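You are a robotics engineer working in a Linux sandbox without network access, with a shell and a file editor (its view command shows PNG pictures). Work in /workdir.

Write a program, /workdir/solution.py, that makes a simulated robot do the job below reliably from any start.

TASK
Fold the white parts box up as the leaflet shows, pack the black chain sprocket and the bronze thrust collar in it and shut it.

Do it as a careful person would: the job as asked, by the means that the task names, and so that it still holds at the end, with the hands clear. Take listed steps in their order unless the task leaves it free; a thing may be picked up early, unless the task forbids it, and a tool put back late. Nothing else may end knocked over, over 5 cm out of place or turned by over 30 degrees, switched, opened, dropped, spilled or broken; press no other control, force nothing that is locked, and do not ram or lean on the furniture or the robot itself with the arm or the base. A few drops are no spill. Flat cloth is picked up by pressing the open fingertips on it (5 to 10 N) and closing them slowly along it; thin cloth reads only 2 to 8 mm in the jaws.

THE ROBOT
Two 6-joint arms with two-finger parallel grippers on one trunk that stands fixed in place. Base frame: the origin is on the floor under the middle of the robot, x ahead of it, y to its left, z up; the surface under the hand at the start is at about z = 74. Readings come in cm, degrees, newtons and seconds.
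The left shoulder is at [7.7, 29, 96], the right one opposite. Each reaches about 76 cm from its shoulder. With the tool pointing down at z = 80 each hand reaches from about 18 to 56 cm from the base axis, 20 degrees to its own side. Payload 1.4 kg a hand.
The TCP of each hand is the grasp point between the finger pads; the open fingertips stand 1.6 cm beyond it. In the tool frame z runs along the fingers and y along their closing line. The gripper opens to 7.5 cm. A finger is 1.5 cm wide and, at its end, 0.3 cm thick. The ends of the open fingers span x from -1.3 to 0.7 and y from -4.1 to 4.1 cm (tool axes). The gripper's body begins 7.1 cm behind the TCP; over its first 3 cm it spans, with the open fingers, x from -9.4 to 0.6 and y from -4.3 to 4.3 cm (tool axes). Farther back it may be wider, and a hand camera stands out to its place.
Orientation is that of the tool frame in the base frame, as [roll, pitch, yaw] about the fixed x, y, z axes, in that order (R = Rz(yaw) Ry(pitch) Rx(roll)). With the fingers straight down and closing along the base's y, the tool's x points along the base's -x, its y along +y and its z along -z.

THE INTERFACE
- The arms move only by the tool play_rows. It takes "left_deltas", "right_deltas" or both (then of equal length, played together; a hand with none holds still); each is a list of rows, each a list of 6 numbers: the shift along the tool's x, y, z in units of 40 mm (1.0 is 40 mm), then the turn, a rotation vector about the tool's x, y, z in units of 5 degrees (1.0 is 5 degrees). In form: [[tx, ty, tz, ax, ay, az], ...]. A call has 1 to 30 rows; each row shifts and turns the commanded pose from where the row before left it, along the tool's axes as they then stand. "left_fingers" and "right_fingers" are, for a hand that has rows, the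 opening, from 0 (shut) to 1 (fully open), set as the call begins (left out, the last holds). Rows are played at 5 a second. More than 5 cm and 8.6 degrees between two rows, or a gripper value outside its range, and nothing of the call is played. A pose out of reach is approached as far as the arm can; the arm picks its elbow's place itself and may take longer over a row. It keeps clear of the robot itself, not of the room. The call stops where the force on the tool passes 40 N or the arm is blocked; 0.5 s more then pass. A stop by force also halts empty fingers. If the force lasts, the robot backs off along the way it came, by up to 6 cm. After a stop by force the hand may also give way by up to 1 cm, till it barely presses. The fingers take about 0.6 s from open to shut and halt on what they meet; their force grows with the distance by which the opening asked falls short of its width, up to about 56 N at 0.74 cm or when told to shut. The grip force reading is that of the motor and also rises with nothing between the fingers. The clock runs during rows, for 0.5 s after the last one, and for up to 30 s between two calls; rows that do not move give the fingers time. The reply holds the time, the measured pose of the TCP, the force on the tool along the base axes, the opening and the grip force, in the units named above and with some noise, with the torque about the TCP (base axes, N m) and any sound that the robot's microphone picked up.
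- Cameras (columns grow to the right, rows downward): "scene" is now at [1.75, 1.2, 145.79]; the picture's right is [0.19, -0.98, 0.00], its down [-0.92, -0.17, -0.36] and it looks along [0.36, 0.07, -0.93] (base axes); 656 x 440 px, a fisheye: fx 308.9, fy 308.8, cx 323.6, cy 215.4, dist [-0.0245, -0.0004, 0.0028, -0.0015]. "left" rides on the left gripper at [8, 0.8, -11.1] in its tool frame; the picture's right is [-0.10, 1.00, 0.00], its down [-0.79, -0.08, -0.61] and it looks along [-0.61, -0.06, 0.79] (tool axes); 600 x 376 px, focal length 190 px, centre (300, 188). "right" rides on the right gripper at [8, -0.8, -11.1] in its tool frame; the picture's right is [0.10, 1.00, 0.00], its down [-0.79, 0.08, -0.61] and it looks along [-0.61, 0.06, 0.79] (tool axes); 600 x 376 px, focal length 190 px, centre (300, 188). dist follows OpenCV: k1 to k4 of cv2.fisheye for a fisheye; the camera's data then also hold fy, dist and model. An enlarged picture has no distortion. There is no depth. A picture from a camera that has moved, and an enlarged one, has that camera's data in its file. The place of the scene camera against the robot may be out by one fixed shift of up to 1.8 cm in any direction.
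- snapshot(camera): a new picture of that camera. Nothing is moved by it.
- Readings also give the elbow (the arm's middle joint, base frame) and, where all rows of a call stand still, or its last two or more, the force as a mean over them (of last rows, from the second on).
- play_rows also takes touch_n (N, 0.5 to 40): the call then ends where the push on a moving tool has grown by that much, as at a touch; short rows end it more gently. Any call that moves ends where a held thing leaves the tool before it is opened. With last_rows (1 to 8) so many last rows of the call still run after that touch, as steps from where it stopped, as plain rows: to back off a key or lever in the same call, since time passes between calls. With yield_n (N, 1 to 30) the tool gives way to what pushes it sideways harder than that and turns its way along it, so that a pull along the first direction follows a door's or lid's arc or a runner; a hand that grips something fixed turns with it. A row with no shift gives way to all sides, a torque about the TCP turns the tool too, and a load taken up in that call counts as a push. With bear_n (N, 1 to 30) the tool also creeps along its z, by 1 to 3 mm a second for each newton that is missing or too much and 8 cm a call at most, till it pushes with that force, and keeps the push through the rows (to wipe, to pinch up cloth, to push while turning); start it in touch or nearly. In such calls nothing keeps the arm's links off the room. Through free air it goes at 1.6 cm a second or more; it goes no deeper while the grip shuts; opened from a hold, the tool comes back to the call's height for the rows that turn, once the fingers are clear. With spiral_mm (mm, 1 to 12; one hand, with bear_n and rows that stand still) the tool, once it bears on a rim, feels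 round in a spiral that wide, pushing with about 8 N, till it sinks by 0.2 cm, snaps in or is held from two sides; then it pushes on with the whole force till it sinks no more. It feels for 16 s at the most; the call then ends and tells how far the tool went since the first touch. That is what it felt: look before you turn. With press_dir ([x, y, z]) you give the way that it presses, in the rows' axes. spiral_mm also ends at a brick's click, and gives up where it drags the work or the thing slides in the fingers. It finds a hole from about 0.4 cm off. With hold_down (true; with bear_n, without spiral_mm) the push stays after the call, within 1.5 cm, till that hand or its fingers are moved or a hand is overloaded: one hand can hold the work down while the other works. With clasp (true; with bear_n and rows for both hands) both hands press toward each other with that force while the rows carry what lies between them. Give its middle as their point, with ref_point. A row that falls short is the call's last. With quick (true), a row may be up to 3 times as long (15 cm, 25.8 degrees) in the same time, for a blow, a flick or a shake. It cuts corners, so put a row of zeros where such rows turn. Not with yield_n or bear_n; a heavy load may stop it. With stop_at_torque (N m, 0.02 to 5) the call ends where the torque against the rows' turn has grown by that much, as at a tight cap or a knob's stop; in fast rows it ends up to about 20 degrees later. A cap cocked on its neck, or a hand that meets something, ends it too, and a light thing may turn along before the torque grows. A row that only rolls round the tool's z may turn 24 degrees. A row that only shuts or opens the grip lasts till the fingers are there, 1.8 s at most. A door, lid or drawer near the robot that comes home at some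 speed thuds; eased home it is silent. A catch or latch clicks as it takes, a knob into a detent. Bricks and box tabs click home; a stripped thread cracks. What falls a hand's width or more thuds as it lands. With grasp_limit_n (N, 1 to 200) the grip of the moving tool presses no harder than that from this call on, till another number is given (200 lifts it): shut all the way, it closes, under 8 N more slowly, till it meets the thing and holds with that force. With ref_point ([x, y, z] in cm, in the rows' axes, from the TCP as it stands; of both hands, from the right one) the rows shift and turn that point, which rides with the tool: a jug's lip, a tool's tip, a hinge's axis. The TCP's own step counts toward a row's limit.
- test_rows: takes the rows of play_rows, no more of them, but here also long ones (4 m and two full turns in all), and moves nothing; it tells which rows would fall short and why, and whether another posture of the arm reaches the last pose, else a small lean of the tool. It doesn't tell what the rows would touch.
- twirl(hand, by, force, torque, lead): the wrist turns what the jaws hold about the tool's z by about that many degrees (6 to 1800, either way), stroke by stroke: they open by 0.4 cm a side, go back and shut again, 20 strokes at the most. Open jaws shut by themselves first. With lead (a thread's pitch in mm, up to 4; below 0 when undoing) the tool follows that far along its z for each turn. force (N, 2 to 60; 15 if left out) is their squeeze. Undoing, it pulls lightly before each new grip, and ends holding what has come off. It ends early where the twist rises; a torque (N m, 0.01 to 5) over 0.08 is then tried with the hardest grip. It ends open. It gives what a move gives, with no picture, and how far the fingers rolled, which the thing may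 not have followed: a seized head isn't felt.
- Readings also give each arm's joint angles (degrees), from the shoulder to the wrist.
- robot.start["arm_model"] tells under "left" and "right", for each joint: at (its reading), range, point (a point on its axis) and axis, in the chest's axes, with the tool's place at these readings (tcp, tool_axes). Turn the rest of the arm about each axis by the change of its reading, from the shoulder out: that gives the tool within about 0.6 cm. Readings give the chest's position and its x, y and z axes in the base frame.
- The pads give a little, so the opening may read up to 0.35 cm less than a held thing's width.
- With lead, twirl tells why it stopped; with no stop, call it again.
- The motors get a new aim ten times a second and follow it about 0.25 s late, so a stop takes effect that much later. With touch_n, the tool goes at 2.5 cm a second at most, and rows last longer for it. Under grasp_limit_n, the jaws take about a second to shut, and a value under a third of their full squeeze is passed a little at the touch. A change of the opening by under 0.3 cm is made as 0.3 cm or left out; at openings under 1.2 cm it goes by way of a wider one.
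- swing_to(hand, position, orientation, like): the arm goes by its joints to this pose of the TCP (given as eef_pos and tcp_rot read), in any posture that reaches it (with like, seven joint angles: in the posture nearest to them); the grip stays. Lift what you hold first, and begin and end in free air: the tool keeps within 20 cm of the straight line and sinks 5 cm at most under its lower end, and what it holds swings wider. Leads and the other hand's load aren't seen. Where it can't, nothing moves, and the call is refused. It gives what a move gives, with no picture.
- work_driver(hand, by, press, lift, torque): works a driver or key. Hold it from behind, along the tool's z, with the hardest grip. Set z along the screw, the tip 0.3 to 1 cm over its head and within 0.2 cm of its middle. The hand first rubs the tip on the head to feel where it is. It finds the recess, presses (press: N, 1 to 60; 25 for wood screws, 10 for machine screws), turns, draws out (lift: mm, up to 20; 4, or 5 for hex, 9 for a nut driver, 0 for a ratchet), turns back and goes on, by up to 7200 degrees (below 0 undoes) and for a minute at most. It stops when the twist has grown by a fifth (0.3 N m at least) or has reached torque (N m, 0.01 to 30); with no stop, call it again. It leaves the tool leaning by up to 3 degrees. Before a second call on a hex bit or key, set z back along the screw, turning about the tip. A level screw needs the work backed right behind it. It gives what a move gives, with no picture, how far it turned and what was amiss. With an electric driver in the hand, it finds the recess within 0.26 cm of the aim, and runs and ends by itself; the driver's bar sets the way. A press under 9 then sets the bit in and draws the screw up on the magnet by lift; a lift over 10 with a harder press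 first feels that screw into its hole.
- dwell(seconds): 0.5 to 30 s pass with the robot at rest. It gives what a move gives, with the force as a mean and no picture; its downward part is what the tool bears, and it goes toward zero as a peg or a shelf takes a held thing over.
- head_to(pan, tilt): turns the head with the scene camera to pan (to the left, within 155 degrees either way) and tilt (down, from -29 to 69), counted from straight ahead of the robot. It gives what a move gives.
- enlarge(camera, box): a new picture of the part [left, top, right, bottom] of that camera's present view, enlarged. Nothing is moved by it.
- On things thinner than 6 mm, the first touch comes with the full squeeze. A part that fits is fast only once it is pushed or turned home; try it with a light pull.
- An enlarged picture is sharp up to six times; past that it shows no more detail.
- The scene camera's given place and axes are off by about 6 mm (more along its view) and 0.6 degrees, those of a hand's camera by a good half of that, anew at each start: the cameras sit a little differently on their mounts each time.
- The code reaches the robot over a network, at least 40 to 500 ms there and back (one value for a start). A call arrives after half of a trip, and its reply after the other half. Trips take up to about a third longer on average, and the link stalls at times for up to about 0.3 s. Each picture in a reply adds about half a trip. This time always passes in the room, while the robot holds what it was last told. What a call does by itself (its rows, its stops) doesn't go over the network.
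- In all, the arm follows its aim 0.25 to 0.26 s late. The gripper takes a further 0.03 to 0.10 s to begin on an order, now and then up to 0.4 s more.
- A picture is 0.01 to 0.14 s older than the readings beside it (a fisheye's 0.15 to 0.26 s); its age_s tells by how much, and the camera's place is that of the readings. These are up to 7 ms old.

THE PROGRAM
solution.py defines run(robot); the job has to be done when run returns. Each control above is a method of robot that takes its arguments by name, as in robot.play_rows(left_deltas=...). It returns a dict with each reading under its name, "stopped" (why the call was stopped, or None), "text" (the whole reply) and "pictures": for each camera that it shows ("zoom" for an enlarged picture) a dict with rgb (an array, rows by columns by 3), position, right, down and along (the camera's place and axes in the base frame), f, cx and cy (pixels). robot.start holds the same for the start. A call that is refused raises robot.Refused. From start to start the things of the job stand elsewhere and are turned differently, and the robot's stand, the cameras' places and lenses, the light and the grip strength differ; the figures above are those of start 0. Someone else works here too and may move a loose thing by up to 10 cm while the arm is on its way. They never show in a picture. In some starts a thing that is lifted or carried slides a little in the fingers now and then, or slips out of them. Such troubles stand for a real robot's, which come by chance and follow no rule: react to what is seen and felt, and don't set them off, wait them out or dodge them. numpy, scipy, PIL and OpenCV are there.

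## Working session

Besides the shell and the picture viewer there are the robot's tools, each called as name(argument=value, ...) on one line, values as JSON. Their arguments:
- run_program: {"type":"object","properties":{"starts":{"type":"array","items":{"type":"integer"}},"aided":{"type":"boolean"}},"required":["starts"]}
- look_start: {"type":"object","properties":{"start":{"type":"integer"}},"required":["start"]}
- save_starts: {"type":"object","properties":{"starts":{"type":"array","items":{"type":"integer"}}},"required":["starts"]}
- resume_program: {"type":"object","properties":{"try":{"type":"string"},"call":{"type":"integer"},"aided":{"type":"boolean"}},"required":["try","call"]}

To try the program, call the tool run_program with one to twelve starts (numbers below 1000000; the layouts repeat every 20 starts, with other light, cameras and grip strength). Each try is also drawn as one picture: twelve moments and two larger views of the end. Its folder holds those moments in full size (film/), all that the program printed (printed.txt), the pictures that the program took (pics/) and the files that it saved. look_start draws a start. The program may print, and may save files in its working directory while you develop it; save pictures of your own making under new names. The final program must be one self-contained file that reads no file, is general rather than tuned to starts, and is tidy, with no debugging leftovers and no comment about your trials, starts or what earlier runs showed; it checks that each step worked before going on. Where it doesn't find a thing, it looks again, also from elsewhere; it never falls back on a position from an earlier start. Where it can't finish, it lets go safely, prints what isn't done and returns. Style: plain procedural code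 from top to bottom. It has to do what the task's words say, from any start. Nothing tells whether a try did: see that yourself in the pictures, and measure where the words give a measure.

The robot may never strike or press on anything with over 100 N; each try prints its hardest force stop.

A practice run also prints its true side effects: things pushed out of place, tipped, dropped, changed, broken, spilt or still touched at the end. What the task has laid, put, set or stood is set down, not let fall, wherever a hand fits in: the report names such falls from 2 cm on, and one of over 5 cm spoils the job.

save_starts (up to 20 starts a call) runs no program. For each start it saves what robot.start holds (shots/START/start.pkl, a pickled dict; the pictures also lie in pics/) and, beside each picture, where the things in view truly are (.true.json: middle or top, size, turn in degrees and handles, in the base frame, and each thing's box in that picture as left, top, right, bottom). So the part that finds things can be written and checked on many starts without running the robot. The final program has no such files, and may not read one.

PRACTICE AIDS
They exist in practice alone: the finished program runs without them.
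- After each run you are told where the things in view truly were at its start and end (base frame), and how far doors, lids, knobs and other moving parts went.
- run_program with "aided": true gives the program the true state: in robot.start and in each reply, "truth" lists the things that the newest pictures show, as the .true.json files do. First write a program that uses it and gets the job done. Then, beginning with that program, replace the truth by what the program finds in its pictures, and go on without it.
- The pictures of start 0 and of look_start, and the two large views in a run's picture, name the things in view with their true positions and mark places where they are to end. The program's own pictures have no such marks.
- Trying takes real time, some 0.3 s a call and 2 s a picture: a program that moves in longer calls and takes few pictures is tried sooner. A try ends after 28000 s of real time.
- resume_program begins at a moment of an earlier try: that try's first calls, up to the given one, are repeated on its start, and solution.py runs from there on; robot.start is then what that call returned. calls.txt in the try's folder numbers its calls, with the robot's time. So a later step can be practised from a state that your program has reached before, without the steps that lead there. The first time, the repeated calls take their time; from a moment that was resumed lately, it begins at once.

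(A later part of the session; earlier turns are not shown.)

```bash
cd /workdir && cat dev/dbg0.py dev/dbg1.py ck.py b.sh tr.sh tmp/f.sh tmp/sub.py mont.py; cat dry.py | head -80
```

```text
import pickle, time, json
np.set_printoptions(precision=2, suppress=True, linewidth=200)
def overlay(view,x,good=None,k=2):
    e=edges_in_view(view,x); im=cv2.resize(view.rgb[:,:,::-1],None,fx=k,fy=k,interpolation=cv2.INTER_CUBIC)
    for i in np.where(e.seen)[0]:
        cv2.circle(im,tuple(((e.pixels[i]+0.5)*k*4-2).round().astype(int).tolist()),5,(0,200,0) if good is None or good[i] else (0,0,255),-1,shift=2)
    return im
import sys, base64, zlib
LOG=[]; CALLS=[0]
class Counting:
    def __init__(s,r): s.r=r; s.Refused=r.Refused; s.start=r.start
    def __getattr__(s,n):
        def f(**k):
            CALLS[0]+=1; r=getattr(s.r,n)(**k)
            if 'truth' in r: S.truth={t['name']:t for t in r['truth']}
            return r
        return f
_read=read
def read(reply):
    for l in reply['text'].split('\n'):
        if not l.startswith(('left_','right_','chest','head','time_s','left joints','right joints','stops so far')): trace('  >>',l[:200])
    S.time=reply['time_s']; S.grip={h:reply[h+'_gripper_force'] for h in HANDS}
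    if 'out of reach' in reply['text']: trace('SHORT ROW')
    return _read(reply)
TN={'front':'front wall','top':'wall top','inner':'inner wall','back':'back wall','lid':'lid','flap':'lid flap'}
for s,a in ((-1,'left'),(1,'right')):
    TN['side',s]=a+' side'; TN['wing',s]=a+' lid wing'; TN['ear',s,-1]=a+' front ear'; TN['ear',s,1]=a+' back ear'
def short(n): return n if isinstance(n,str) else n[0][0]+''.join('-+'[k>0] for k in n[1:])
def true_x():
    x=S.x.copy(); T=getattr(S,'truth',{}); b=T.get('white parts box')
    for n,t in TN.items():
        if 'white parts box '+t in T: x[SLOT[n]]=np.radians(T['white parts box '+t]['now'])
    if b: x[:3]=b['centre'][0],b['centre'][1],np.radians(b['yaw'])
    else:
        _,_,ax,pv=panel_frames(np.r_[0,0,0,x[3:]])
        for n in ('back','front','lid','inner','flap'):
            t=T.get('white parts box '+TN[n])
            if t:
                k=NAMES.index(n); x[2]=np.arctan2(t['axis'][1],t['axis'][0])-np.arctan2(ax[k][1],ax[k][0]); x[:2]=t['pivot'][:2]-(spin(2,x[2])@pv[k])[:2]; break
    if x[SLOT['front']]<0.8 and 'white parts box wall top' in T and 'white parts box inner wall' in T: x[SLOT['inner']]+=x[SLOT['top']]; x[SLOT['top']]=0
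    x[2]=S.x[2]+(x[2]-S.x[2]+np.pi)%(2*np.pi)-np.pi
    return x
def state():
    T=getattr(S,'truth',{}); b=T.get('white parts box')
    return ' '.join(f"{short(n)}={T['white parts box '+t]['now']:.0f}" for n,t in TN.items() if 'white parts box '+t in T and abs(T['white parts box '+t]['now'])>1.5)+(f" B{b['centre']},{b['yaw']:.0f},{b['tilt']}" if b else '')
TRACE=open('trace.txt','w')
def trace(*a): print(*a,file=TRACE,flush=True)
def say(tag,out=False):
    trace('==',f'{S.time:.0f} #{CALLS[0]}',tag,state())
    if out: print(f'{S.time:.0f} #{CALLS[0]}',tag,state())
def savelog(): pickle.dump((S.arms,LOG,S.table_edge),open('log.pkl','wb'))
_play=play
def play(arm,aims,**k):
    try: r=None; _play(arm,aims,**k); r=True
    except Failed as e: r=False; err=e
    f=sys._getframe(1)
    while f.f_code.co_name in('move','glide','<listcomp>'): f=f.f_back
    at=k.get('at',TIP); aim=(pose_at(arm,arm.aim,at)[0]-[S.x[0],S.x[1],TABLE])@spin(2,S.x[2])
    trace(f'#{CALLS[0]} {f.f_code.co_name}:{f.f_lineno-f.f_code.co_firstlineno}',arm.hand[0],aim.round(1),'d',(where(arm,at)-aim).round(1),'F',(arm.felt@spin(2,S.x[2])).round(),f'op {arm.opening:.2f} g {S.grip[arm.hand]:.0f}','' if r else 'STOP',state())
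    if not r: raise err
_see=see
def see(view,creases,roughly=False):
    x0,c0=S.x.copy(),S.cov.copy(); t=time.time(); ok=_see(view,creases,roughly); xt=true_x(); d=S.x-xt; LOG.append((view,x0.copy(),c0.copy(),creases,xt,roughly))
    wrong={short(n):round(float(np.degrees(d[SLOT[n]])),1) for n in NAMES[1:] if abs(d[SLOT[n]])>0.035}
    msg=f"  look {len(LOG)-1} #{CALLS[0]} {view.name[0]} ok={ok} {S.good.sum() if ok else 0}/{S.share if ok else 0:.2f} dpose {d[:2].round(1)} {np.degrees(d[2]):.1f} {wrong} {time.time()-t:.1f}s "+state(); trace(msg)
    if AIDED and (not ok and S.cov[0,0]>2.2 or ok and  (norm(d[:2])>3 or abs(d[2])>0.08 or abs(d[CREASES]).max()>0.15)):
        trace('VISION RESET'); S.x,S.cov=x0,c0; S.x[:17]=xt[:17]; S.x[:2]+=getattr(S,'off',0); S.x[PLAY]=0; forget(POSE,[.3,.3,.02]); forget(CREASES,.02); forget(PLAY,0.003)
        S.x,S.cov,_,S.good=fit(view,S.x,S.x,S.cov,(8,5,3,2)); S.share=0; return True
    if ok: S.off=d[:2]
    return ok
AIDED=True
def wrap(name):
    f=globals()[name]
    def g(*a,**k):
        r=f(*a,**k); say(name+' '+' '.join(short(x.name) + ' '+x.arm.hand[0] if hasattr(x,'name') and hasattr(x,'arm') else str(np.round(x,1)) for x in a if hasattr(x,'name') or isinstance(x,(int,float,np.ndarray)))); return r
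    globals()[name]=g
for n in 'drag carry prise bend press_over fold_ear roll_front let_go pack lift_lid shut_lid'.split():
    if n in globals(): wrap(n)
def zoom(cen=(0,0,3),size=110):
    if not hasattr(S,'scene'): S.scene=make_view('scene',S.robot.snapshot(camera='scene')['pictures']['scene'])
    q=project(S.scene,S.scene.p,S.scene.R,to_room(cen,np.eye(3))[0])
    S.robot.enlarge(camera='scene',box=[int(q[0]-size/2),int(q[1]-size/2),int(q[0]+size/2),int(q[1]+size/2)])
def checkpoint(tag):
    keep={k:v for k,v in vars(S).items() if k not in('robot','scene','seen','way','heard','next_steps')}
    pickle.dump((keep,CALLS[0]),open(f'ck_{tag}.pkl','wb')); say('CHECKPOINT '+tag); savelog()
def restore(robot,blob):
    keep,CALLS[0]=pickle.loads(zlib.decompress(base64.b64decode(blob))); vars(S).update(keep); S.robot=Counting(robot); S.way=None; S.heard=''; S.next_steps=[]; read(robot.start)
def begin(robot):
    global T0; T0=time.time()
    try:
        get_ready(Counting(robot))
        P=[S.truth[k]['centre'][:2] for k in ('black chain sprocket','bronze thrust collar') if k in getattr(S,'truth',{})]
        trace('room',S.table_edge,S.table_end,S.leaflet.foot,S.leaflet.half_width,S.leaflet.axes[:,0],[p.place for p in S.parts],P)
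        for h in HANDS: trace("mount",S.x[MOUNT[h]][6:9],np.degrees(S.x[MOUNT[h]][9:]),np.degrees(S.x[MOUNT[h]][:6]))
        attempt(put_aside); trace('parts',[p.place for p in S.parts]); checkpoint('0')
    finally: savelog()
def resync(robot, blob, call):
    restore(robot, blob); CALLS[0] = call; S.next_steps=[]
    read(robot.start)
    for arm in S.arms.values():
        p, R = forward(arm, arm.q)[2:]
        swing(arm, inverse(arm, p + [0, 0, 1], R))
    S.robot.snapshot(camera='scene'); read(S.robot.dwell(seconds=0.5)); S.x[:17] = true_x()[:17]
def do_steps(first=0,last=99):
    steps=list_steps()
    try:
        for k,(do,ways,*goal) in enumerate(steps):
            if first<=k<last:
                S.next_steps=[step[1] for step in steps[k+1:]]; _=0
                try: attempt(do,ways,*goal)
                except Failed as e:
                    print('STEP FAILED',k,e)
                    if k<6: raise
                    let_go(); S.doubt={}
                S.next_steps=[]; checkpoint(str(k+1))
    finally: savelog()

def finish(body):
    try: body()
    except Failed as e: print('FAILED',e)
    say('end',True); print('real',round(time.time()-T0))
T0=time.time()
# usage: ck.py RUN tag  -> prints BLOB assignment for embedding
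import sys,glob,zlib,base64,pickle
f=glob.glob(f'runs/{int(sys.argv[1]):03d}_*/**/ck_{sys.argv[2]}.pkl',recursive=True)[0]; b=open(f,'rb').read()
print('BLOB=%r'%base64.b64encode(zlib.compress(b))); print('call',pickle.loads(b)[1],f,file=sys.stderr)
#!/bin/bash
# dev build: all parts + debugging aids + stdin
cd /workdir; cat src/[a-y]_*.py dev/dbg0.py dev/dbg1.py - > solution.py
#!/bin/bash
# tr.sh RUN START FROM TO  : trace lines between call numbers
awk -v a=$3 -v b=$4 '{ if (match($0,/#[0-9]+/)) n=substr($0,RSTART+1,RLENGTH-1)+0; if (n>=a && n<=b) print }' runs/$(printf %03d $1)_start$2/trace.txt | sed 's/  */ /g; s/\[ /[/g; s/ \]/]/g; s/\. / /g; s/\.\]/]/g' | cut -c1-${5:-170}
#!/bin/bash
sed 's/  */ /g; s/\[ /[/g; s/ \]/]/g; s/\. / /g; s/\.\]/]/g; s/ e[-+][-+]=[0-9-]*//g' | cut -c1-${1:-150}
def sub(p,*pairs):
    s=open(p).read()
    for a,b in zip(pairs[::2],pairs[1::2]):
        assert s.count(a)==1,(p,a,s.count(a)); s=s.replace(a,b)
    open(p,'w').write(s)
def between(p,a,b,new):
    s=open(p).read(); i=s.index(a); j=s.index(b,i) if b else len(s); open(p,'w').write(s[:i]+new+s[j:])
import sys,glob,cv2,numpy as np
# usage: mont.py run pattern [first:last] [cols] [width]
d=sorted(glob.glob(f'runs/{int(sys.argv[1]):03d}_*'))[0]; fs=sorted(glob.glob(f'{d}/pics/*{sys.argv[2]}*.png'),key=lambda f:int(f.split('/')[-1].split('_')[0]))
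if len(sys.argv)>3: fs=eval(f'fs[{sys.argv[3]}]') if ':' in sys.argv[3] else [fs[int(i)] for i in sys.argv[3].split(',')]
cols=int(sys.argv[4]) if len(sys.argv)>4 else 3; W=int(sys.argv[5]) if len(sys.argv)>5 else 440
ims=[]
for f in fs:
    im=cv2.imread(f); im=cv2.resize(im,(W,int(W*im.shape[0]/im.shape[1])),interpolation=cv2.INTER_AREA); im=(255*(im/255.)**0.8).astype(np.uint8)
    cv2.putText(im,f.split('/')[-1][:-4],(4,14),0,.5,(0,255,255)); ims.append(im)
rows=[]
for i in range(0,len(ims),cols):
    r=ims[i:i+cols];H=max(x.shape[0] for x in r); r=[cv2.copyMakeBorder(x,0,H-x.shape[0],0,0,0) for x in r]; r+=[r[0]*0]*(cols-len(r)); rows.append(np.hstack(r))
cv2.imwrite('tmp/a.png',np.vstack(rows)); print(len(fs))
# offline dry run: usage dry.py START [steps-expression]; ideal robot, no vision
import sys,json,pickle,glob,time,traceback
src=''.join(open(f).read() for f in sorted(glob.glob('src/[a-y]_*.py'))); exec(compile(src,'SRC','exec'))
np.set_printoptions(precision=1,suppress=True,linewidth=200)
n=int(sys.argv[1]); st=pickle.load(open(f'shots/{n}/start.pkl','rb')); T={}
for c in ['scene','left','right']:
    for t in json.load(open(f'shots/{n}/pics/000_{c}.true.json'))['things']: T[t['name']]=t
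LAY=[(39,14.9,6),(43.1,10.2,0),(40.1,18.2,12),(38.8,12.5,9),(31.2,20.8,-15),(38.7,28.8,0),(39.1,4.6,0),(43.4,20.4,14),(30,4,19),(32.4,17.6,30),(40.4,20.8,7),(28.4,18.3,-17),(40.9,16.2,-27),(39.6,19.6,-4),(32.9,12.2,-37),(31.9,14.1,25),(41.6,17.3,23),(30.7,15.1,-17),(28.8,29.9,-160),(33.8,5.4,-4)]
S.arms={h:make_arm(st,h) for h in HANDS}; read(dict(st,stopped=None)); x,y,a=LAY[n]; start_estimate(x,y,np.radians(a)); S.safe_height=8; S.next_steps=[]
try: R=json.load(open('tmp/room.json'))[str(n)]
except Exception: R=dict(edge=min(25,x-8),foot=[{0:65,8:48,6:51}.get(n,57),25],yaw=-90,parts=[T[k]['centre'][:2] for k in ('black chain sprocket','bronze thrust collar') if k in T])
S.table_edge=R['edge']; S.table_end=R['end']; S.leaflet=SimpleNamespace(foot=np.array([*R['foot'],TABLE]),axes=spin(2,np.radians(R['yaw']+90))@spin(1,np.radians(15))@spin(2,-np.pi/2),half_width=22)
S.parts=[SimpleNamespace(name='part%d'%i,place=np.array(p),packed=False) for i,p in enumerate(R['parts'])]
CLOCK=[0,0]; LAST=[None]
def panel_gap(c,r):
    turns,shifts=panel_frames(S.x)[:2]; out={}
    for k,nm in enumerate(NAMES):
        if abs(turns[k][2,2])>.99 and shifts[k][2]<TABLE+.5 and turns[k][2,2]>0: continue
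        p=(c-shifts[k])@turns[k]; o=np.array(PANELS[nm][3]); s=np.roll(o,-1,0)-o; w=s[:,::-1]*[1,-1]/norm(s)[:,None]
        b=np.maximum((p[...,:2]@w.T-(o*w).sum(1)).max(-1),0); out[nm]=(np.hypot(b,p[...,2])-r-.15).min()
    return out
def play(arm,aims,opening=None,force=None,at=TIP,**o):
    if opening is not None: arm.opening=max(opening,.2)
    if opening==0 and o.get('grasp_limit_n')==12: arm.opening=6.7
    Q=np.array(aims); Qt=Q+sag(arm,Q); c,r=balls(arm,Qt,arm.opening); c2,r2=balls(other(arm),other(arm).aim,other(arm).opening)
    w=[(norm(c[:,:,None]-c2)-r[:,None]-r2).min(),(room_gap(c)-r).min(),slack(arm,Q).min(),(c[:,2:,2]-r[2:]).min()-TABLE]
    f=sys._getframe(1)
    while f.f_code.co_name in('move','glide','<listcomp>','pin','touch_down','travel','rise','park'): f=f.f_back
    mine=f.f_locals.get('way',f.f_locals.get('work')); nm=getattr(mine,'name',None)
    skip=[k for k in NAMES if nm in lineage(k) or k in lineage(nm)[:3]*(nm in('inner','lid','flap','back'))] if nm and mine.arm is arm else []
    hit={k:round(float(g),1) for k,g in panel_gap(c,r).items() if g<0 and k not in skip and f.f_code.co_name not in('drag','carry')}
    if w[0]<5 or w[1]<.7 or w[2]<1 or w[3]<0 or hit: print('  TIGHT',f.f_code.co_name,f.f_lineno-f.f_code.co_firstlineno,arm.hand[0],'arms/room/joint/table',np.round(w,1),hit)
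    arm.aim=arm.sent=arm.q=Q[-1]; CLOCK[0]+=0.2*len(Q)+0.8*(1+(len(Q)-1)//30); CLOCK[1]+=1; return True
def look(arm): CLOCK[0]+=.6; S.doubt={}
S.doubt={}; S.way=None
def picture(c): return None
def find_discs(v,xs,ys): return [np.array([xs.mean(),ys.mean()])]
def see(*a,**k): return True
def fit_fingertips(v): pass
def check_grip(a): a.opening=2.8
def wrap(name):
    f=globals()[name]
    def g(*a,**k):
        t=time.time(); r=f(*a,**k)
        if name in('drag','carry'): print(' ',name,a[0].arm.hand[0],'to',S.x[:2],np.degrees(S.x[2]).round())
        elif name=='station': LAST[0]=r; CLOCK[0]+=time.time()-t
        else: print(f'{CLOCK[0]:.0f}s {CLOCK[1]}',name,getattr(a[0][0],'name','') if a else '',LAST[0] and LAST[0].arm.hand[0],f'cpu {time.time()-t:.1f}')
        return r
    globals()[name]=g
for k in 'drag carry station fold_flap fold_ear roll_front pack lift_lid shut_lid'.split():
    if k in globals(): wrap(k)
_prise=prise
def prise(work):
    _prise(work)
    if work.name=='inner': S.x[SLOT['inner']]=np.radians(18)
def why(ways,box):
    box=np.array([[box[0],box[1],np.radians(box[2])]]); turn,shift=spin(2,box[0,2]),np.r_[box[0,:2],TABLE]
    for way in sorted(ways,key=lambda w:-margins(w,box)[0])[:4]:
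        out=[]; B=[]
        for arm,poses,op in way.poses:
            p,R=map(np.array,zip(*poses)); q=aims_for(arm,p@turn.T+shift,turn@R); sl=slack(arm,q); k=sl.argmin(); room=np.degrees(np.minimum(q[k]-arm.limits[:,0],arm.limits[:,1]-q[k]))
            c,r=balls(arm,q,op); B.append(c); out.append(f'{arm.hand[0]} slack {sl.min():.0f}@{k} J{room.argmin()+1 if room.min()<=sl.min()+.01 else "str"} room {(room_gap(c)-r).min():.1f}')
        if len(B)==2: g=(norm(B[0][:,:,None]-B[1][:,None])-r[:,None]-r).min((1,2)); out.append(f'gap {g}')
        print('   ',*out)
def survey(ways):
    boxes=np.stack(np.meshgrid(np.arange(26,47,1.5),np.arange(-12,36,3.),np.radians(np.arange(-48,49,8))),-1).reshape(-1,3); P,S.parts=S.parts,[]; boxes=boxes[blank_margins(boxes)>.7]; S.parts=P
    m=np.max([margins(w,boxes) for w in ways],0); o=m.argmax(); print('  n>1',(m>1).sum(),'of',len(m),'best',boxes[o,:2],np.degrees(boxes[o,2]).round(),m[o].round(1)); return boxes,m
def zoom(*a): pass
checkpoint=zoom
for arm in S.arms.values(): arm.aim=arm.sent=arm.q=parked(arm,0); arm.adrift=False; arm.force=np.zeros(3)
for arm in S.arms.values(): calibrate(arm)
put_aside(); print('parts',[np.round(p).tolist() for p in R['parts']],[p.place.round().tolist() for p in S.parts],round(CLOCK[0]))
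exec(sys.argv[2] if len(sys.argv)>2 else open('tmp/steps.py').read())
```

```bash
cd /workdir && cat src/d_vision.py
```

```text
# ---------------------------------------------------------------- seeing the box

def make_view(name, picture):
    """A picture, its camera's data and the state of the arms as it was taken."""
    return SimpleNamespace(
        name=name, rgb=picture["rgb"], dist=picture.get("dist"),
        white=cv2.GaussianBlur(picture["rgb"].min(2).astype(np.float32), (0, 0), 0.6),
        f=np.array([picture["f"], picture.get("fy", picture["f"])]),
        centre=np.array([picture["cx"], picture["cy"]]) - 0.5,
        p=np.array(picture["position"], float),
        R=Rotation.from_matrix(np.array([picture[k] for k in ("right", "down", "along")]).T).as_matrix(),
        arms={arm.hand: (arm.q, arm.sent - arm.q, arm.opening) for arm in S.arms.values()})


def link_angles(arm, q, pull, x):
    """Where the links truly are when the motors read q and are pulled that far further."""
    return q + x[MOUNT[arm.hand]][:6] + sag(arm, q) - BACKLASH * np.clip(pull, -0.03, 0.03)


def turning(axes, pivots):
    """Twists (turn, then shift of the origin) of rotations about these lines."""
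    return np.c_[axes, np.cross(pivots, axes)]


def shifting(axes):
    return np.c_[0 * axes, axes]


def camera_pose(view, x):
    """The camera's true place and axes, and how each entry of the estimate would move it."""
    twists, mount = np.zeros((len(x), 6)), x[MOUNT[view.name]][-6:]
    if view.name == "scene":
        eye, axes, frame = view.p + mount[:3], matrix(mount[3:]) @ view.R, np.eye(3)
        twists[PLAY] = np.r_[shifting(frame) * 5, turning(frame, eye) * 0.05]
    else:
        arm, (q, pull, _) = S.arms[view.name], view.arms[view.name]
        _, _, p, R = forward(arm, q)
        points, joint_axes, tcp, frame = forward(arm, link_angles(arm, q, pull, x) + x[PLAY])
        eye = tcp + frame @ ((view.p - p) @ R + mount[:3])
        axes = frame @ matrix(mount[3:]) @ R.T @ view.R
        twists[PLAY] = twists[MOUNT[view.name]][:6] = turning(joint_axes, points)
    twists[MOUNT[view.name]][-6:] = np.r_[shifting(frame.T), turning(frame.T, eye)]
    return eye, axes, twists


def project(view, eye, axes, points):
    x, y, z = np.moveaxis((points - eye) @ axes, -1, 0)
    if view.dist is None:
        scale = 1 / np.maximum(z, 0.1)
    else:
        r = np.maximum(np.hypot(x, y), 1e-9)
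        t = np.arctan2(r, z)
        scale = t * np.polyval([*view.dist[::-1], 1], t * t) / r
    return np.stack([x * scale, y * scale], -1) * view.f + view.centre


def sample(image, pixels):
    return map_coordinates(image, [pixels[..., 1], pixels[..., 0]], order=1, mode="nearest")


def in_plain_view(view, x, eye, points, pixels):
    """Which points lie in the picture and are hidden by neither arm."""
    height, width = view.white.shape
    free = np.all((pixels > 4) & (pixels < [width - 5, height - 5]), -1) & ~behind_fingers(view, pixels)
    rays = (points - eye) / norm(points - eye)[..., None]
    for hand, (q, pull, opening) in view.arms.items():
        if hand != view.name:
            centres, radii = balls(S.arms[hand], link_angles(S.arms[hand], q, pull, x), opening)
            along = np.clip(rays @ (centres - eye).T, 0, norm(points - eye)[..., None])
            free &= np.all(norm(centres - eye) ** 2 - along ** 2 > (radii + 0.8) ** 2, -1)
    return free


def behind_fingers(view, pixels):
    """Which pixels of a hand's camera its own gripper may fill."""
    rows, across = pixels[..., 1], abs(pixels[..., 0] - 300)
    if view.name == "scene":
        return np.zeros(rows.shape, bool)
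    half_width = np.interp(rows, [150, 200, 240, 275, 376], [12, 38, 70, 125, 135])
    opening = view.arms[view.name][2]
    between = (rows < 238) & (across < 6.3 * opening - 8)
    return (rows > 150) & (across < half_width + 9 * opening) & ~between


def panels_on_rays(frames, eye, points, margin):
    """Whether another panel lies before, or behind, each rim point as seen from the eye."""
    before, behind = np.zeros((2, len(points)), bool)
    for k, (R, t) in enumerate(zip(*frames[:2])):
        start, rays = (eye - t) @ R, (points - eye) @ R
        reach = -start[2] / np.where(abs(rays[:, 2]) < 1e-6, 1e-6, rays[:, 2])
        outline = np.array(PANELS[NAMES[k]][3])
        sides = np.roll(outline, -1, axis=0) - outline
        outward = sides[:, ::-1] * [1, -1] / norm(sides)[:, None]
        beyond = (start + rays * reach[:, None])[:, :2] @ outward.T - (outline * outward).sum(1)
        hit = (beyond.max(1) < margin) & (EDGE_PANEL != k) & (reach > 0)
        before |= hit & (reach < 1)
        behind |= hit & (reach >= 1)
    return before, behind


def edges_in_view(view, x, doubtful=()):
    """The rims that should show as steps from white to dark, but for those that doubtful creases move."""
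    frames, (eye, axes, twists) = panel_frames(x), camera_pose(view, x)
    R = frames[0][EDGE_PANEL]
    points = np.einsum("nij,nj->ni", R, EDGE) + frames[1][EDGE_PANEL]
    outward, face = np.einsum("nij,nj->ni", R, EDGE_OUT), R[:, :, 2] * np.sign(EDGE[:, 2:])
    to_eye = (eye - points) / norm(eye - points)[:, None]
    face_on, cut_on = (to_eye * face).sum(1), (to_eye * outward).sum(1)
    darkward = outward * face_on[:, None] - face * cut_on[:, None]
    pixels = project(view, eye, axes, points)
    slopes = np.stack([project(view, eye, axes, points + 0.01 * e) - pixels for e in np.eye(3)], -1) * 100
    along = np.einsum("nij,nj->ni", slopes, np.cross(face, outward))
    across = along[:, ::-1] * [1, -1] / (norm(along)[:, None] + 1e-9)
    across *= np.sign(np.einsum("ni,nij,nj->n", across, slopes, darkward))[:, None]
    gradient = np.einsum("ni,nij->nj", across, slopes)
    cut_width = -2 * HALF_CARD * (gradient * face).sum(1)
    beside = 2.5 * gradient / (norm(gradient)[:, None] ** 2 + 1e-9)
    hidden = panels_on_rays(frames, eye, points, 0.15)[0]
    covered, backed = panels_on_rays(frames, eye, points + beside, 0.15)
    white = (face_on > 0.15) | panels_on_rays(frames, eye, points - beside, -0.15)[1]
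    on_table = eye[0] + to_eye[:, 0] * (eye[2] - TABLE) / -np.maximum(to_eye[:, 2], 0.01) > S.table_edge + 2
    clear = ~hidden & ~covered & ~MOVES[:, [NAMES.index(name) for name in doubtful]].any(1)[EDGE_PANEL]
    outline = clear & (face_on > 0.15) & ~backed & on_table
    seen = (outline | clear & white & (cut_width > 1.5)) & ((points - eye) @ axes[:, 2] > 2)
    seen &= in_plain_view(view, x, eye, points, pixels)
    box = np.zeros_like(twists)
    box[:2], box[2:17] = shifting(np.eye(3)[:2]), turning(*frames[2:])
    wrench = np.c_[np.cross(points, gradient), gradient]
    jacobian = wrench @ (box - twists).T
    jacobian[:, CREASES] *= MOVES[EDGE_PANEL, 1:]
    return SimpleNamespace(seen=seen, outline=outline, points=points, outward=outward, pixels=pixels,
                           across=across, jacobian=jacobian)


def find_steps(view, pixels, across, reach):
    """The offset and height of the best step from white to dark within reach of each pixel."""
    half = max(2, int(reach / 2))
    offsets = np.arange(-2 * reach - half, 2 * reach + half + 1) * 0.5
    line, along = pixels[:, None] + across[:, None] * offsets[:, None], across[:, None, ::-1] * [1, -1]
    profiles = np.mean([sample(view.white, line + k * along) for k in (-2, 0, 2)], 0)
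    kernel = np.r_[np.ones(half), 0, -np.ones(half)] / half
    steps = np.lib.stride_tricks.sliding_window_view(profiles, len(kernel), axis=1) @ kernel
    offsets = offsets[half:-half]
    best = np.clip((steps * (1 - 0.3 * (offsets / reach) ** 2)).argmax(1), 1, len(offsets) - 2)
    low, peak, high = (steps[np.arange(len(best)), best + k] for k in (-1, 0, 1))
    return offsets[best] + np.clip(0.25 * (low - high) / np.minimum(low - 2 * peak + high, -1e-6), -0.5, 0.5), peak


def fit(view, x, prior, covariance, reaches, doubtful=()):
    """Moves the estimate x until the edges lie on the picture's. Also tells which of them do."""
    trust = np.linalg.inv(covariance)
    for reach in reaches:
        edges = edges_in_view(view, x, doubtful)
        offset, height = find_steps(view, edges.pixels, edges.across, reach)
        found = edges.seen & (height > max(8, 0.3 * np.percentile(np.r_[0, height[edges.seen]], 80)))
        J, change = edges.jacobian, np.zeros(len(x))
        for scale in np.maximum(0.5, reach * 0.5 * 0.7 ** np.arange(5)):
            weight = 0.15 * found / (1 + ((offset - J @ change) / scale) ** 2) ** 2 / scale ** 2
            information = (J.T * weight) @ J + trust
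            change = np.linalg.solve(information, (J.T * weight) @ offset + trust @ (prior - x))
        x = x + change
    return x, np.linalg.inv(information), edges.seen, found & (abs(offset - J @ change) < 1)


def start_estimate(x, y, yaw):
    hand = np.r_[np.radians([2, 2, 2, 2.5, 2.5, 2.5]), 0.35, 0.3, 0.4, np.radians([0.4] * 3)]
    S.x = np.r_[x, y, yaw, np.zeros(50)]
    S.cov = np.diag(np.r_[2, 2, 0.05, [0.002] * 14, hand, hand, [1.2] * 3, [0.012] * 3, [1] * 6] ** 2)


def loosen(slots, spread):
    """Makes the estimate that much less sure of these entries."""
    S.cov[slots, slots] += np.diag(np.broadcast_to(np.square(spread), np.shape(S.x[slots])))


def fingertip_pixel(view, expected):
    """The apex of the dark finger that points up the picture near this pixel, or None."""
    corner = np.round(expected).astype(int) - 16
    patch = view.rgb[corner[1]:corner[1] + 36, corner[0]:corner[0] + 33, 0].astype(np.float32)
    patch = cv2.GaussianBlur(cv2.resize(patch, None, fx=4, fy=4, interpolation=cv2.INTER_CUBIC), (0, 0), 2)
    finger, ground = np.percentile(patch[-8:], 10), np.median(patch)
    labels = cv2.connectedComponents((patch < (finger + ground) / 2).astype(np.uint8))[1]
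    rows, columns = np.nonzero(labels == labels[-1, patch[-1].argmin()])
    if ground < 1.6 * finger or rows.min() < 4 or np.sum(rows == rows.min() + 12) > 28:
        return None
    return corner + (np.array([columns[rows < rows.min() + 5].mean(), rows.min() - 0.5]) - 1.5) / 4


def fit_fingertips(view):
    """Places a hand's camera against its own fingertips."""
    arm, slots = S.arms[view.name], np.r_[MOUNT[view.name]][6:]
    _, _, p, R = forward(arm, link_angles(arm, *view.arms[arm.hand][:2], S.x) + S.x[PLAY])
    for side in (-1, 1):
        tip = p + R @ (APEX * [1, side, 1] + [0, side * arm.opening / 2, 0])
        expected, *moved = [project(view, *camera_pose(view, x)[:2], tip)
                            for x in [S.x, *(S.x + 1e-4 * np.eye(len(S.x))[slots])]]
        found = fingertip_pixel(view, expected)
        if found is not None:
            J = np.zeros((2, len(S.x)))
            J[:, slots] = (moved - expected).T / 1e-4
            gain = S.cov @ J.T @ np.linalg.inv(J @ S.cov @ J.T + 0.4 ** 2 * np.eye(2))
            S.x, S.cov = S.x + gain @ (found - expected), S.cov - gain @ J @ S.cov


APEX = np.array([0.6, 0.15, 1.6])


def search_pose(view, x, shift, turn, step, doubtful=()):
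    """Tries the box in all places this near to x; gives the one where its outline shows best."""
    edges, (eye, axes, _) = edges_in_view(view, x, doubtful), camera_pose(view, x)
    chosen = np.nonzero(edges.outline & ((EDGE_PANEL > 0) | (step < 0.6)))[0][::2]
    rim = edges.points[chosen] - [*x[:2], 0]
    outward = edges.outward[chosen] * np.where(EDGE_PANEL[chosen] > 0, 0.8 * step, 0.24)[:, None]
    rows, columns = np.indices(view.white.shape)
    light = np.pad(np.log(view.white + 5), 1, constant_values=np.nan)
    light[1:-1, 1:-1][behind_fingers(view, np.stack([columns, rows], -1))] = np.nan
    steps = np.arange(-(shift // step), shift // step + 1) * step
    places = np.stack(np.meshgrid(steps, steps, [0]), -1).reshape(-1, 1, 3)
    best, pose = -np.inf, x[POSE]
    for yaw in np.arange(-(turn // (3 * step)), turn // (3 * step) + 1) * 3 * step:
        sides = []
        for side in (-1.3, 1):
            points = (rim + side * outward) @ spin(2, np.radians(yaw)).T + places + [*x[:2], 0]
            pixels = np.clip(project(view, eye, axes, points) + 1.5, 0, np.array(light.shape[::-1]) - 1).astype(int)
            sides.append(light[pixels[..., 1], pixels[..., 0]])
        score = np.nansum(np.clip(sides[0] - sides[1], -0.2, 0.4) - 0.1, 1) - 0.05 * norm(places[:, 0])
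        if score.max() - 0.01 * abs(yaw) > best:
            best, pose = score.max() - 0.01 * abs(yaw), x[POSE] + places[score.argmax(), 0] + [0, 0, np.radians(yaw)]
    return np.r_[pose, x[3:]]


def search_angle(view, x, name, low, high):
    """Tries a crease at all angles in this range; gives the one where the edges show best."""
    trials, heights = np.tile(x, (int((high - low) / 3) + 1, 1)), []
    trials[:, SLOT[name]] = np.radians(np.linspace(low, high, len(trials)))
    for trial in trials:
        edges = edges_in_view(view, trial)
        offset, height = find_steps(view, edges.pixels[edges.seen], edges.across[edges.seen], 3)
        heights.append(height * np.exp(-(offset / 2.5) ** 2))
    full = 0.7 * np.percentile(np.concatenate(heights + [[15]]), 90)
    scores = [np.sum(np.clip(height / full, 0, 1) - 0.4) for height in heights]
    return trials[np.argmax(scores - 1.5 * abs(trials - x).sum(1))]


def forget(slots, spread):
    S.cov[slots] = S.cov[:, slots] = 0
    loosen(slots, spread)


def see(view, creases, roughly=False):
    """Updates the estimate from a picture; creases gives ranges for those whose angles are in doubt."""
    S.x[PLAY] = 0
    forget(PLAY, np.radians([0.1, 0.1, 0.1, 0.25, 0.25, 0.25]))
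    loosen(CREASES, 0.03 * (S.x[CREASES] > 0.1))
    x, prior = S.x.copy(), S.x.copy()
    if roughly:
        x = fit(view, search_pose(view, x, 6, 9, 0.75), prior, S.cov, (16, 12))[0]
    elif S.cov[0, 0] > 0.5:
        x = search_pose(view, x, min(5, 2 * S.cov[0, 0] ** 0.5), 100 * S.cov[2, 2] ** 0.5, 0.5, creases)
    x = fit(view, x, prior, S.cov, (9, 5, 3), creases)[0]
    for name, (low, high) in creases.items():
        x = search_angle(view, x, name, low, high)
        prior[SLOT[name]] = x[SLOT[name]]
        forget(slice(SLOT[name], SLOT[name] + 1), 0.1)
    x, cov, seen, good = fit(view, x, prior, S.cov, (4, 3, 2))
    if good.sum() < max(25, 0.68 * seen.sum()):
        return False
    S.x, S.cov, S.good, S.share = x, cov, good, good.sum() / seen.sum()
    return True
```

```bash
cd /workdir && ls runs/039_start18/pics | tr '\n' ' '; echo; ./tr.sh 39 18 247 300 200
```

```text
000_left.json 000_left.png 000_right.json 000_right.png 000_scene.json 000_scene.png 004_scene.json 004_scene.png 007_scene.json 007_scene.png 009_left.json 009_left.png 012_left.json 012_left.png 014_left.json 014_left.png 017_left.json 017_left.png 021_right.json 021_right.png 024_right.json 024_right.png 026_right.json 026_right.png 029_right.json 029_right.png 033_right.json 033_right.png 035_right.json 035_right.png 048_right.json 048_right.png 051_right.json 051_right.png 065_left.json 065_left.png 074_left.json 074_left.png 077_left.json 077_left.png 089_left.json 089_left.png 092_left.json 092_left.png 105_left.json 105_left.png 118_left.json 118_left.png 130_left.json 130_left.png 132_left.json 132_left.png 144_left.json 144_left.png 155_left.json 155_left.png 163_left.json 163_left.png 174_left.json 174_left.png 185_left.json 185_left.png 188_left.json 188_left.png 207_left.json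 207_left.png 209_left.json 209_left.png 226_left.json 226_left.png 242_left.json 242_left.png 244_left.json 244_left.png 251_left.json 251_left.png 254_right.json 254_right.png 272_right.json 272_right.png 274_right.json 274_right.png 290_right.json 290_right.png 293_left.json 293_left.png 304_scene.json 304_scene.png 305_zoom.json 305_zoom.png 312_zoom.json 312_zoom.png 316_zoom.json 316_zoom.png 320_right.json 320_right.png 332_right.json 332_right.png 344_right.json 344_right.png 350_right.json 350_right.png 362_right.json 362_right.png 372_right.json 372_right.png 376_left.json 376_left.png 382_left.json 382_left.png 385_right.json 385_right.png 396_right.json 396_right.png 406_right.json 406_right.png 412_right.json 412_right.png 416_left.json 416_left.png 422_left.json 422_left.png 425_right.json 425_right.png 435_right.json 435_right.png 446_right.json 446_right.png 449_left.json 449_left.png 461_left.json 461_left.png 472_left.json 472_left.png 482_left.json 482_left.png 485_left.json 485_left.png 491_left.json 491_left.png 494_right.json 494_right.png 496_right.json 496_right.png 498_right.json 498_right.png 509_right.json 509_right.png 511_right.json 511_right.png 513_right.json 513_right.png 526_left.json 526_left.png 532_left.json 532_left.png 535_right.json 535_right.png 543_scene.json 543_scene.png 545_scene.json 545_scene.png 547_right.json 547_right.png 557_right.json 557_right.png 567_right.json 567_right.png 582_scene.json 582_scene.png 584_scene.json 584_scene.png 586_right.json 586_right.png 596_right.json 596_right.png 606_right.json 606_right.png 621_right.json 621_right.png 635_zoom.json 635_zoom.png 638_zoom.json 638_zoom.png 641_zoom.json 641_zoom.png 644_zoom.json 644_zoom.png 
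 look 34 #247 r ok=True 148/0.86 dpose [0.1 0.2] -0.5 {} 0.6s s-=79 e--=85 e-+=84 s+=77 e+-=84 e++=84 B[35.5, 8.8, 74.2],176,0
== 551 #247 fold_ear 85 s-=79 e--=85 e-+=84 s+=77 e+-=84 e++=84 B[35.5, 8.8, 74.2],176,0
== 551 #247 CHECKPOINT 7 s-=79 e--=85 e-+=84 s+=77 e+-=84 e++=84 B[35.5, 8.8, 74.2],176,0
#248 park:3 r [4.9 47.7 23.6] d [0.1 0.2 0.3] F [-4 1 2] op 7.50 g 0 inner=18 s-=79 e--=85 s+=77 e+-=84 e++=84 B[35.5, 8.8, 74.2],176,0
#249 travel:9 l [-0 -14 10] d [-0 0.8 -0.5] F [-0 -1 2] op 7.49 g 0 inner=18 s-=79 e--=85 e-+=84 s+=77 e+-=84 e++=84 B[35.5, 8.8, 74.2],176,0
 look 35 #250 l ok=True 252/0.96 dpose [0 0.2] -0.6 {'inner': 2.4} 0.1s inner=18 s-=79 e--=85 e-+=84 s+=77 e+-=84 e++=84 B[35.5, 8.8, 74.2],176,0
#251 travel:6 r [2.7 43.7 23.5] d [0.2 0.3 0.3] F [-2 0 1] op 7.50 g 0 inner=18 s-=79 e--=85 e-+=84 s+=77 e+-=84 e++=84 B[35.5, 8.8, 74.2],176,0
#252 travel:9 r [2 6 8] d [0.1 0 0.1] F [-1 -1 2] op 3.30 g 0 inner=18 s-=79 e--=85 e-+=84 s+=77 e+-=84 e++=84 B[35.5, 8.8, 74.2],176,0
#253 touch_down:2 r [2 1.2 1.3] d [-0.3 0.1 0.4] F [3 4 3] op 0.00 g 0 inner=18 s-=83 e--=85 e-+=80 s+=77 e+-=84 e++=84 B[36.3, 9.2, 74.1],179,0
#254 touch_down:3 r [2 1.2 0.3] d [-1 0.2 0.3] F [4 2 18] op 0.00 g 0 inner=18 s-=81 e--=85 e-+=63 s+=77 e+-=84 e++=84 B[36.3, 9.2, 74.1],179,0
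#255 roll_front:7 l [-0 -19.7 0.2] d [0.1 0.5 0] F [-0 -3 4] op 0.00 g 34 inner=18 s-=81 e--=85 e-+=63 s+=77 e+-=84 e++=84 B[36.3, 9.2, 74.1],179,0
#256 roll_front:9 l [-0 -12.5 7.3] d [-0.6 -0.5 -1] F [-5 -4 -3] op 0.00 g 34 front=47 top=8 inner=29 s-=81 e--=85 e-+=63 s+=76 e+-=84 e++=84 B[36.3, 9.2, 74.1],179,0
#257 roll_front:9 l [-0 -10.9 7.5] d [-0.4 -0.2 -0.7] F [-4 -4 -1] op 1.49 g 0 front=69 top=7 inner=27 s-=81 e--=85 e-+=63 s+=77 e+-=84 e++=84 B[36.3, 9.2, 74.1],179,0
#258 roll_front:9 l [-0 -9.1 7] d [-0.3 0.2 -0.4] F [-3 -4 -0] op 2.99 g 0 front=90 top=7 inner=27 s-=81 e--=90 e-+=63 s+=77 e+-=90 e++=84 B[36.3, 9.2, 74.1],179,0
#259 roll_front:9 l [-0 -5.8 4.2] d [-0.6 -0.9 1.2] F [1 -10 13] op 4.62 g 2 front=94 top=30 inner=47 s-=81 e--=126 e-+=63 s+=77 e+-=108 e++=83 B[36.3, 9.2, 74.1],179,0
#262 roll_front:13 l [-0 -6 3.7] d [-0.6 -0.6 1.8] F [2 -8 9] op 4.34 g 0 front=94 top=29 inner=53 s-=81 e--=123 e-+=63 s+=78 e+-=109 e++=83 B[36.3, 9.2, 74.1],179,0
#263 roll_front:13 l [-0 -6.3 3.2] d [-0.6 -0.4 2.5] F [1 -8 13] op 3.63 g 16 front=94 top=20 inner=70 s-=81 e--=118 e-+=63 s+=79 e+-=108 e++=83 B[36.3, 9.2, 74.1],179,0
#264 roll_front:13 l [-0 -6.8 2.7] d [-0.6 0.2 3.2] F [4 -7 20] op 3.19 g 24 front=93 top=14 inner=78 s-=81 e--=113 e-+=63 s+=79 e+-=106 e++=83 B[36.3, 9.2, 74.1],179,0
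#265 release_blank:1 r [2 1.2 0.8] d [-1 0.1 -0.1] F [-0 -0 -2] op 0.00 g 0 front=93 top=12 inner=82 s-=81 e--=109 e-+=63 s+=80 e+-=106 e++=83 B[36.3, 9.2, 74.1],179,0
#266 release_blank:2 r [2 6 8] d [-0.2 0.2 -0] F [-3 -3 -3] op 0.00 g 0 front=92 top=11 inner=86 s-=82 e--=108 e-+=68 s+=81 e+-=105 e++=81 B[36.3, 9.2, 74.1],179,0
#267 park:3 r [2.7 43.7 23.5] d [0.2 0.4 0.2] F [0 -1 -2] op 0.00 g 0 front=92 top=9 inner=91 s-=83 e--=107 e-+=68 s+=82 e+-=104 e++=81 B[36.3, 9.2, 74.1],179,0
#269 roll_front:16 l [-0 -7.3 2.5] d [-0.8 0.5 3.9] F [2 -4 24] op 0.00 g 42 front=92 top=31 inner=64 s-=82 e--=106 e-+=68 s+=82 e+-=105 e++=81 B[36.4, 8.6, 74.1],178,0
#270 roll_front:17 l [-0 -7.3 2.5] d [-0.7 0.9 3.9] F [2 -2 24] op 2.97 g 0 front=82 top=28 inner=71 s-=80 e--=90 e-+=68 s+=80 e+-=89 e++=81 B[36.4, 8.6, 74.2],178,0
#271 roll_front:18 l [-0 -7.3 8.5] d [-0.2 0.4 -0.4] F [0 -0 -1] op 3.00 g 0 front=73 top=18 inner=63 s-=79 e--=86 e-+=68 s+=77 e+-=85 e++=81 B[36.2, 8.2, 74.1],179,0
== 598 #272 roll_front front=73 top=18 inner=63 s-=79 e--=86 e-+=68 s+=77 e+-=85 e++=81 B[36.2, 8.1, 74.1],179,0
== 598 #272 CHECKPOINT 8 front=73 top=18 inner=63 s-=79 e--=86 e-+=68 s+=77 e+-=85 e++=81 B[36.2, 8.1, 74.1],179,0
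#273 park:3 l [9.9 -26.4 23.5] d [0 0.5 -0.1] F [-2 0 1] op 3.00 g 0 front=52 top=15 inner=51 s-=79 e--=86 s+=77 e+-=84 e++=81 B[36.3, 7.8, 74.2],178,0
#275 travel:9 r [-9 22 10.1] d [-0.1 0.2 0.2] F [5 4 1] op 7.45 g 0 top=15 inner=51 s-=79 e-+=68 s+=77 e+-=84 e++=81 B[36.3, 7.8, 74.2],178,0
 look 36 #276 r ok=True 109/0.96 dpose [0.1 0.3] -0.0 {'top': 75.4, 'inner': 38.9, 'e-+': 16.5, 'e++': 3.0} 0.2s top=15 inner=51 s-=79 e-+=68 s+=77 e+-=84 e++=81 B[36.3, 7.8, 74.2],178,0
VISION RESET
#277 pin:2 r [-8.7 22 1] d [-0.3 0.2 0.3] F [-0 -1 2] op 7.45 g 0 top=15 inner=51 s-=79 e-+=68 s+=77 e+-=84 e++=81 B[36.3, 7.8, 74.2],178,0
#278 pin:3 r [-8.7 22 -0] d [0 0.2 0.1] F [2 -1 26] op 7.40 g 0 top=15 inner=51 s-=79 e-+=68 s+=77 e+-=84 e++=81 B[36.3, 7.8, 74.2],178,0
#279 prise:6 r [-8.4 22 -0] d [-0.9 0.2 0.1] F [-5 -1 20] op 5.54 g 7 top=15 inner=51 s-=79 e-+=68 s+=77 e+-=84 e++=81 B[36.4, 7.8, 74.2],179,0
#280 prise:9 r [-9.1 22 0.5] d [-0.1 0.3 -0.2] F [-6 -1 20] op 5.29 g 9 top=15 inner=51 s-=79 w-=8 e-+=68 s+=77 e+-=84 e++=81 B[36.4, 7.8, 74.2],179,0
#281 prise:11 r [-8.2 22 1.9] d [0.8 0.2 -0.9] F [1 -1 20] op 2.63 g 0 top=15 inner=51 s-=79 w-=7 e-+=68 s+=76 e+-=84 e++=81 B[36.3, 7.8, 74.2],178,0
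#282 prise:12 r [-8.2 22 1.9] d [1.2 0.1 -1.5] F [1 -0 13] op 0.00 g 40 top=15 inner=51 s-=79 w-=7 e-+=68 s+=76 e+-=84 e++=81 B[36.4, 7.8, 74.2],179,0
#283 prise:13 r [-9.4 22 2.5] d [-0.6 -0 0.3] F [-1 -1 1] op 7.43 g 0 top=15 inner=51 s-=79 w-=7 e-+=68 s+=76 e+-=84 e++=81 B[36.4, 7.8, 74.2],179,0
#284 prise:14 r [-10 22 5.3] d [-0.5 0.1 0.3] F [4 2 0] op 7.45 g 0 top=15 inner=51 s-=79 w-=7 e-+=68 s+=76 e+-=84 e++=81 B[36.4, 7.8, 74.2],178,0
== 628 #284 prise w- r top=15 inner=51 s-=79 w-=7 e-+=68 s+=76 e+-=84 e++=81 B[36.4, 7.8, 74.2],178,0
#285 rise:5 r [-10 22 8] d [-0.4 0.2 -0.1] F [1 -0 -3] op 7.45 g 0 top=15 inner=51 s-=79 w-=7 e-+=68 s+=76 e+-=84 e++=81 B[36.4, 7.8, 74.2],178,0
#286 travel:9 r [-9 22 10.1] d [-0.3 0.2 0.2] F [6 3 -1] op 7.45 g 0 top=15 inner=51 s-=79 w-=7 e-+=68 s+=76 e+-=84 e++=81 B[36.4, 7.8, 74.2],178,0
 look 37 #287 r ok=True 112/0.97 dpose [-0 0.3] 0.0 {'w-': -2.7} 0.3s top=15 inner=51 s-=79 w-=7 e-+=68 s+=76 e+-=84 e++=81 B[36.4, 7.8, 74.2],178,0
#288 pin:2 r [-8.7 22 1.1] d [-0.3 0 0.3] F [-0 -1 2] op 7.45 g 0 top=15 inner=51 s-=79 w-=7 e-+=68 s+=76 e+-=84 e++=81 B[36.4, 7.8, 74.2],178,0
#289 pin:3 r [-8.7 22 0.1] d [0 0 -0] F [3 0 26] op 7.41 g 0 top=15 inner=51 s-=79 w-=7 e-+=68 s+=76 e+-=84 e++=81 B[36.4, 7.8, 74.2],178,0
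#290 prise:6 r [-8.4 22 0.1] d [-0.5 -0 0] F [-3 -0 20] op 6.20 g 9 top=15 inner=51 s-=79 w-=7 e-+=68 s+=76 e+-=84 e++=81 B[36.4, 7.8, 74.2],178,0
#291 prise:9 r [-8.7 22 0.5] d [0 0.2 -0.2] F [-6 -2 20] op 6.14 g 6 top=15 inner=51 s-=79 w-=16 e-+=68 s+=76 e+-=84 e++=81 B[36.4, 7.8, 74.2],178,0
#292 prise:11 r [-7.7 22 2.1] d [-0.1 0.2 -0.5] F [-3 -0 19] op 4.29 g 4 top=14 inner=51 s-=79 w-=52 e-+=68 s+=76 e+-=84 e++=81 B[36.0, 8.0, 74.2],177,0
#293 prise:12 r [-7.7 22 2.1] d [-0.3 0 -0.3] F [-2 -1 16] op 4.27 g 11 top=14 inner=51 s-=79 w-=52 e-+=68 s+=76 e+-=84 e++=81 B[36.0, 8.0, 74.2],177,0
#294 prise:13 r [-8.7 22 2.5] d [-0.9 -0.1 0.3] F [-1 -1 0] op 7.43 g 0 top=14 inner=51 s-=79 w-=26 e-+=68 s+=76 e+-=84 e++=81 B[36.0, 8.0, 74.1],177,0
#295 prise:14 r [-9.3 22 5.3] d [-0.3 0 0] F [6 3 -1] op 7.47 g 0 top=14 inner=51 s-=79 w-=26 e-+=68 s+=76 e+-=84 e++=81 B[36.0, 8.1, 74.2],177,0
== 651 #295 prise w- r top=14 inner=51 s-=79 w-=26 e-+=68 s+=76 e+-=84 e++=81 B[36.0, 8.1, 74.2],177,0
#296 rise:5 r [-9.3 22 8] d [-0.4 -0 -0.1] F [0 -1 -1] op 7.47 g 0 top=14 inner=51 s-=79 w-=26 e-+=68 s+=76 e+-=84 e++=81 B[36.0, 8.1, 74.2],177,0
#297 travel:9 r [-9 22 10.1] d [-0.4 0 0.1] F [7 2 -1] op 7.47 g 0 top=14 inner=51 s-=79 w-=26 e-+=68 s+=76 e+-=84 e++=81 B[36.0, 8.1, 74.2],177,0
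 look 38 #298 r ok=True 111/0.96 dpose [0 0.2] -0.4 {} 0.3s top=14 inner=51 s-=79 w-=26 e-+=68 s+=76 e+-=84 e++=81 B[36.0, 8.1, 74.2],177,0
#299 bend:4 r [-10.3 22 1.2] d [-0.4 -0 0.1] F [-2 0 3] op 4.46 g 0 top=14 inner=51 s-=79 w-=26 e-+=68 s+=76 e+-=84 e++=81 B[36.0, 8.1, 74.2],177,0
#300 bend:5 r [-10.3 22 1.2] d [-0.3 -0.1 0.1] F [-1 1 6] op 1.56 g 16 top=14 inner=51 s-=79 w-=26 e-+=68 s+=76 e+-=84 e++=81 B[35.9, 8.0, 74.2],177,0
```

```bash
cd /workdir && python3 - <<'E'
import cv2,numpy as np
ims=[cv2.resize(cv2.imread(f'runs/039_start18/pics/{n}_zoom.png'),(480,480)) for n in (305,312,316)]
ims=[(255*(i/255.)**0.8).astype(np.uint8) for i in ims]
cv2.imwrite('tmp/a.png',np.hstack(ims))
E
ls start0/pics; ls tmp | head -60
```

```text
000_left.json
000_left.png
000_right.json
000_right.png
000_scene.json
000_scene.png
a.png
all.sh
an.py
an2.py
an3.py
an4.py
an5.py
an6.py
cal.pkl
cal1.py
cal2.py
dry_0.txt
dry_1.txt
dry_10.txt
dry_11.txt
dry_12.txt
dry_13.txt
dry_14.txt
dry_15.txt
dry_16.txt
dry_17.txt
dry_18.txt
dry_19.txt
dry_2.txt
dry_3.txt
dry_4.txt
dry_5.txt
dry_6.txt
dry_7.txt
dry_8.txt
dry_9.txt
f.sh
f1.py
f2.py
fitout.py
g.py
g_fold_sweep.py
lay.py
m0.png
m1.png
new.txt
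old.txt
old_fold.py
ops1.py
ops2.py
ops3.py
ops4.py
plate.py
r.py
rect.py
room.json
s1.py
slot.py
steps.py
sub.py
sv.py
t1.py
t2.py
t3.py
t4.py
```

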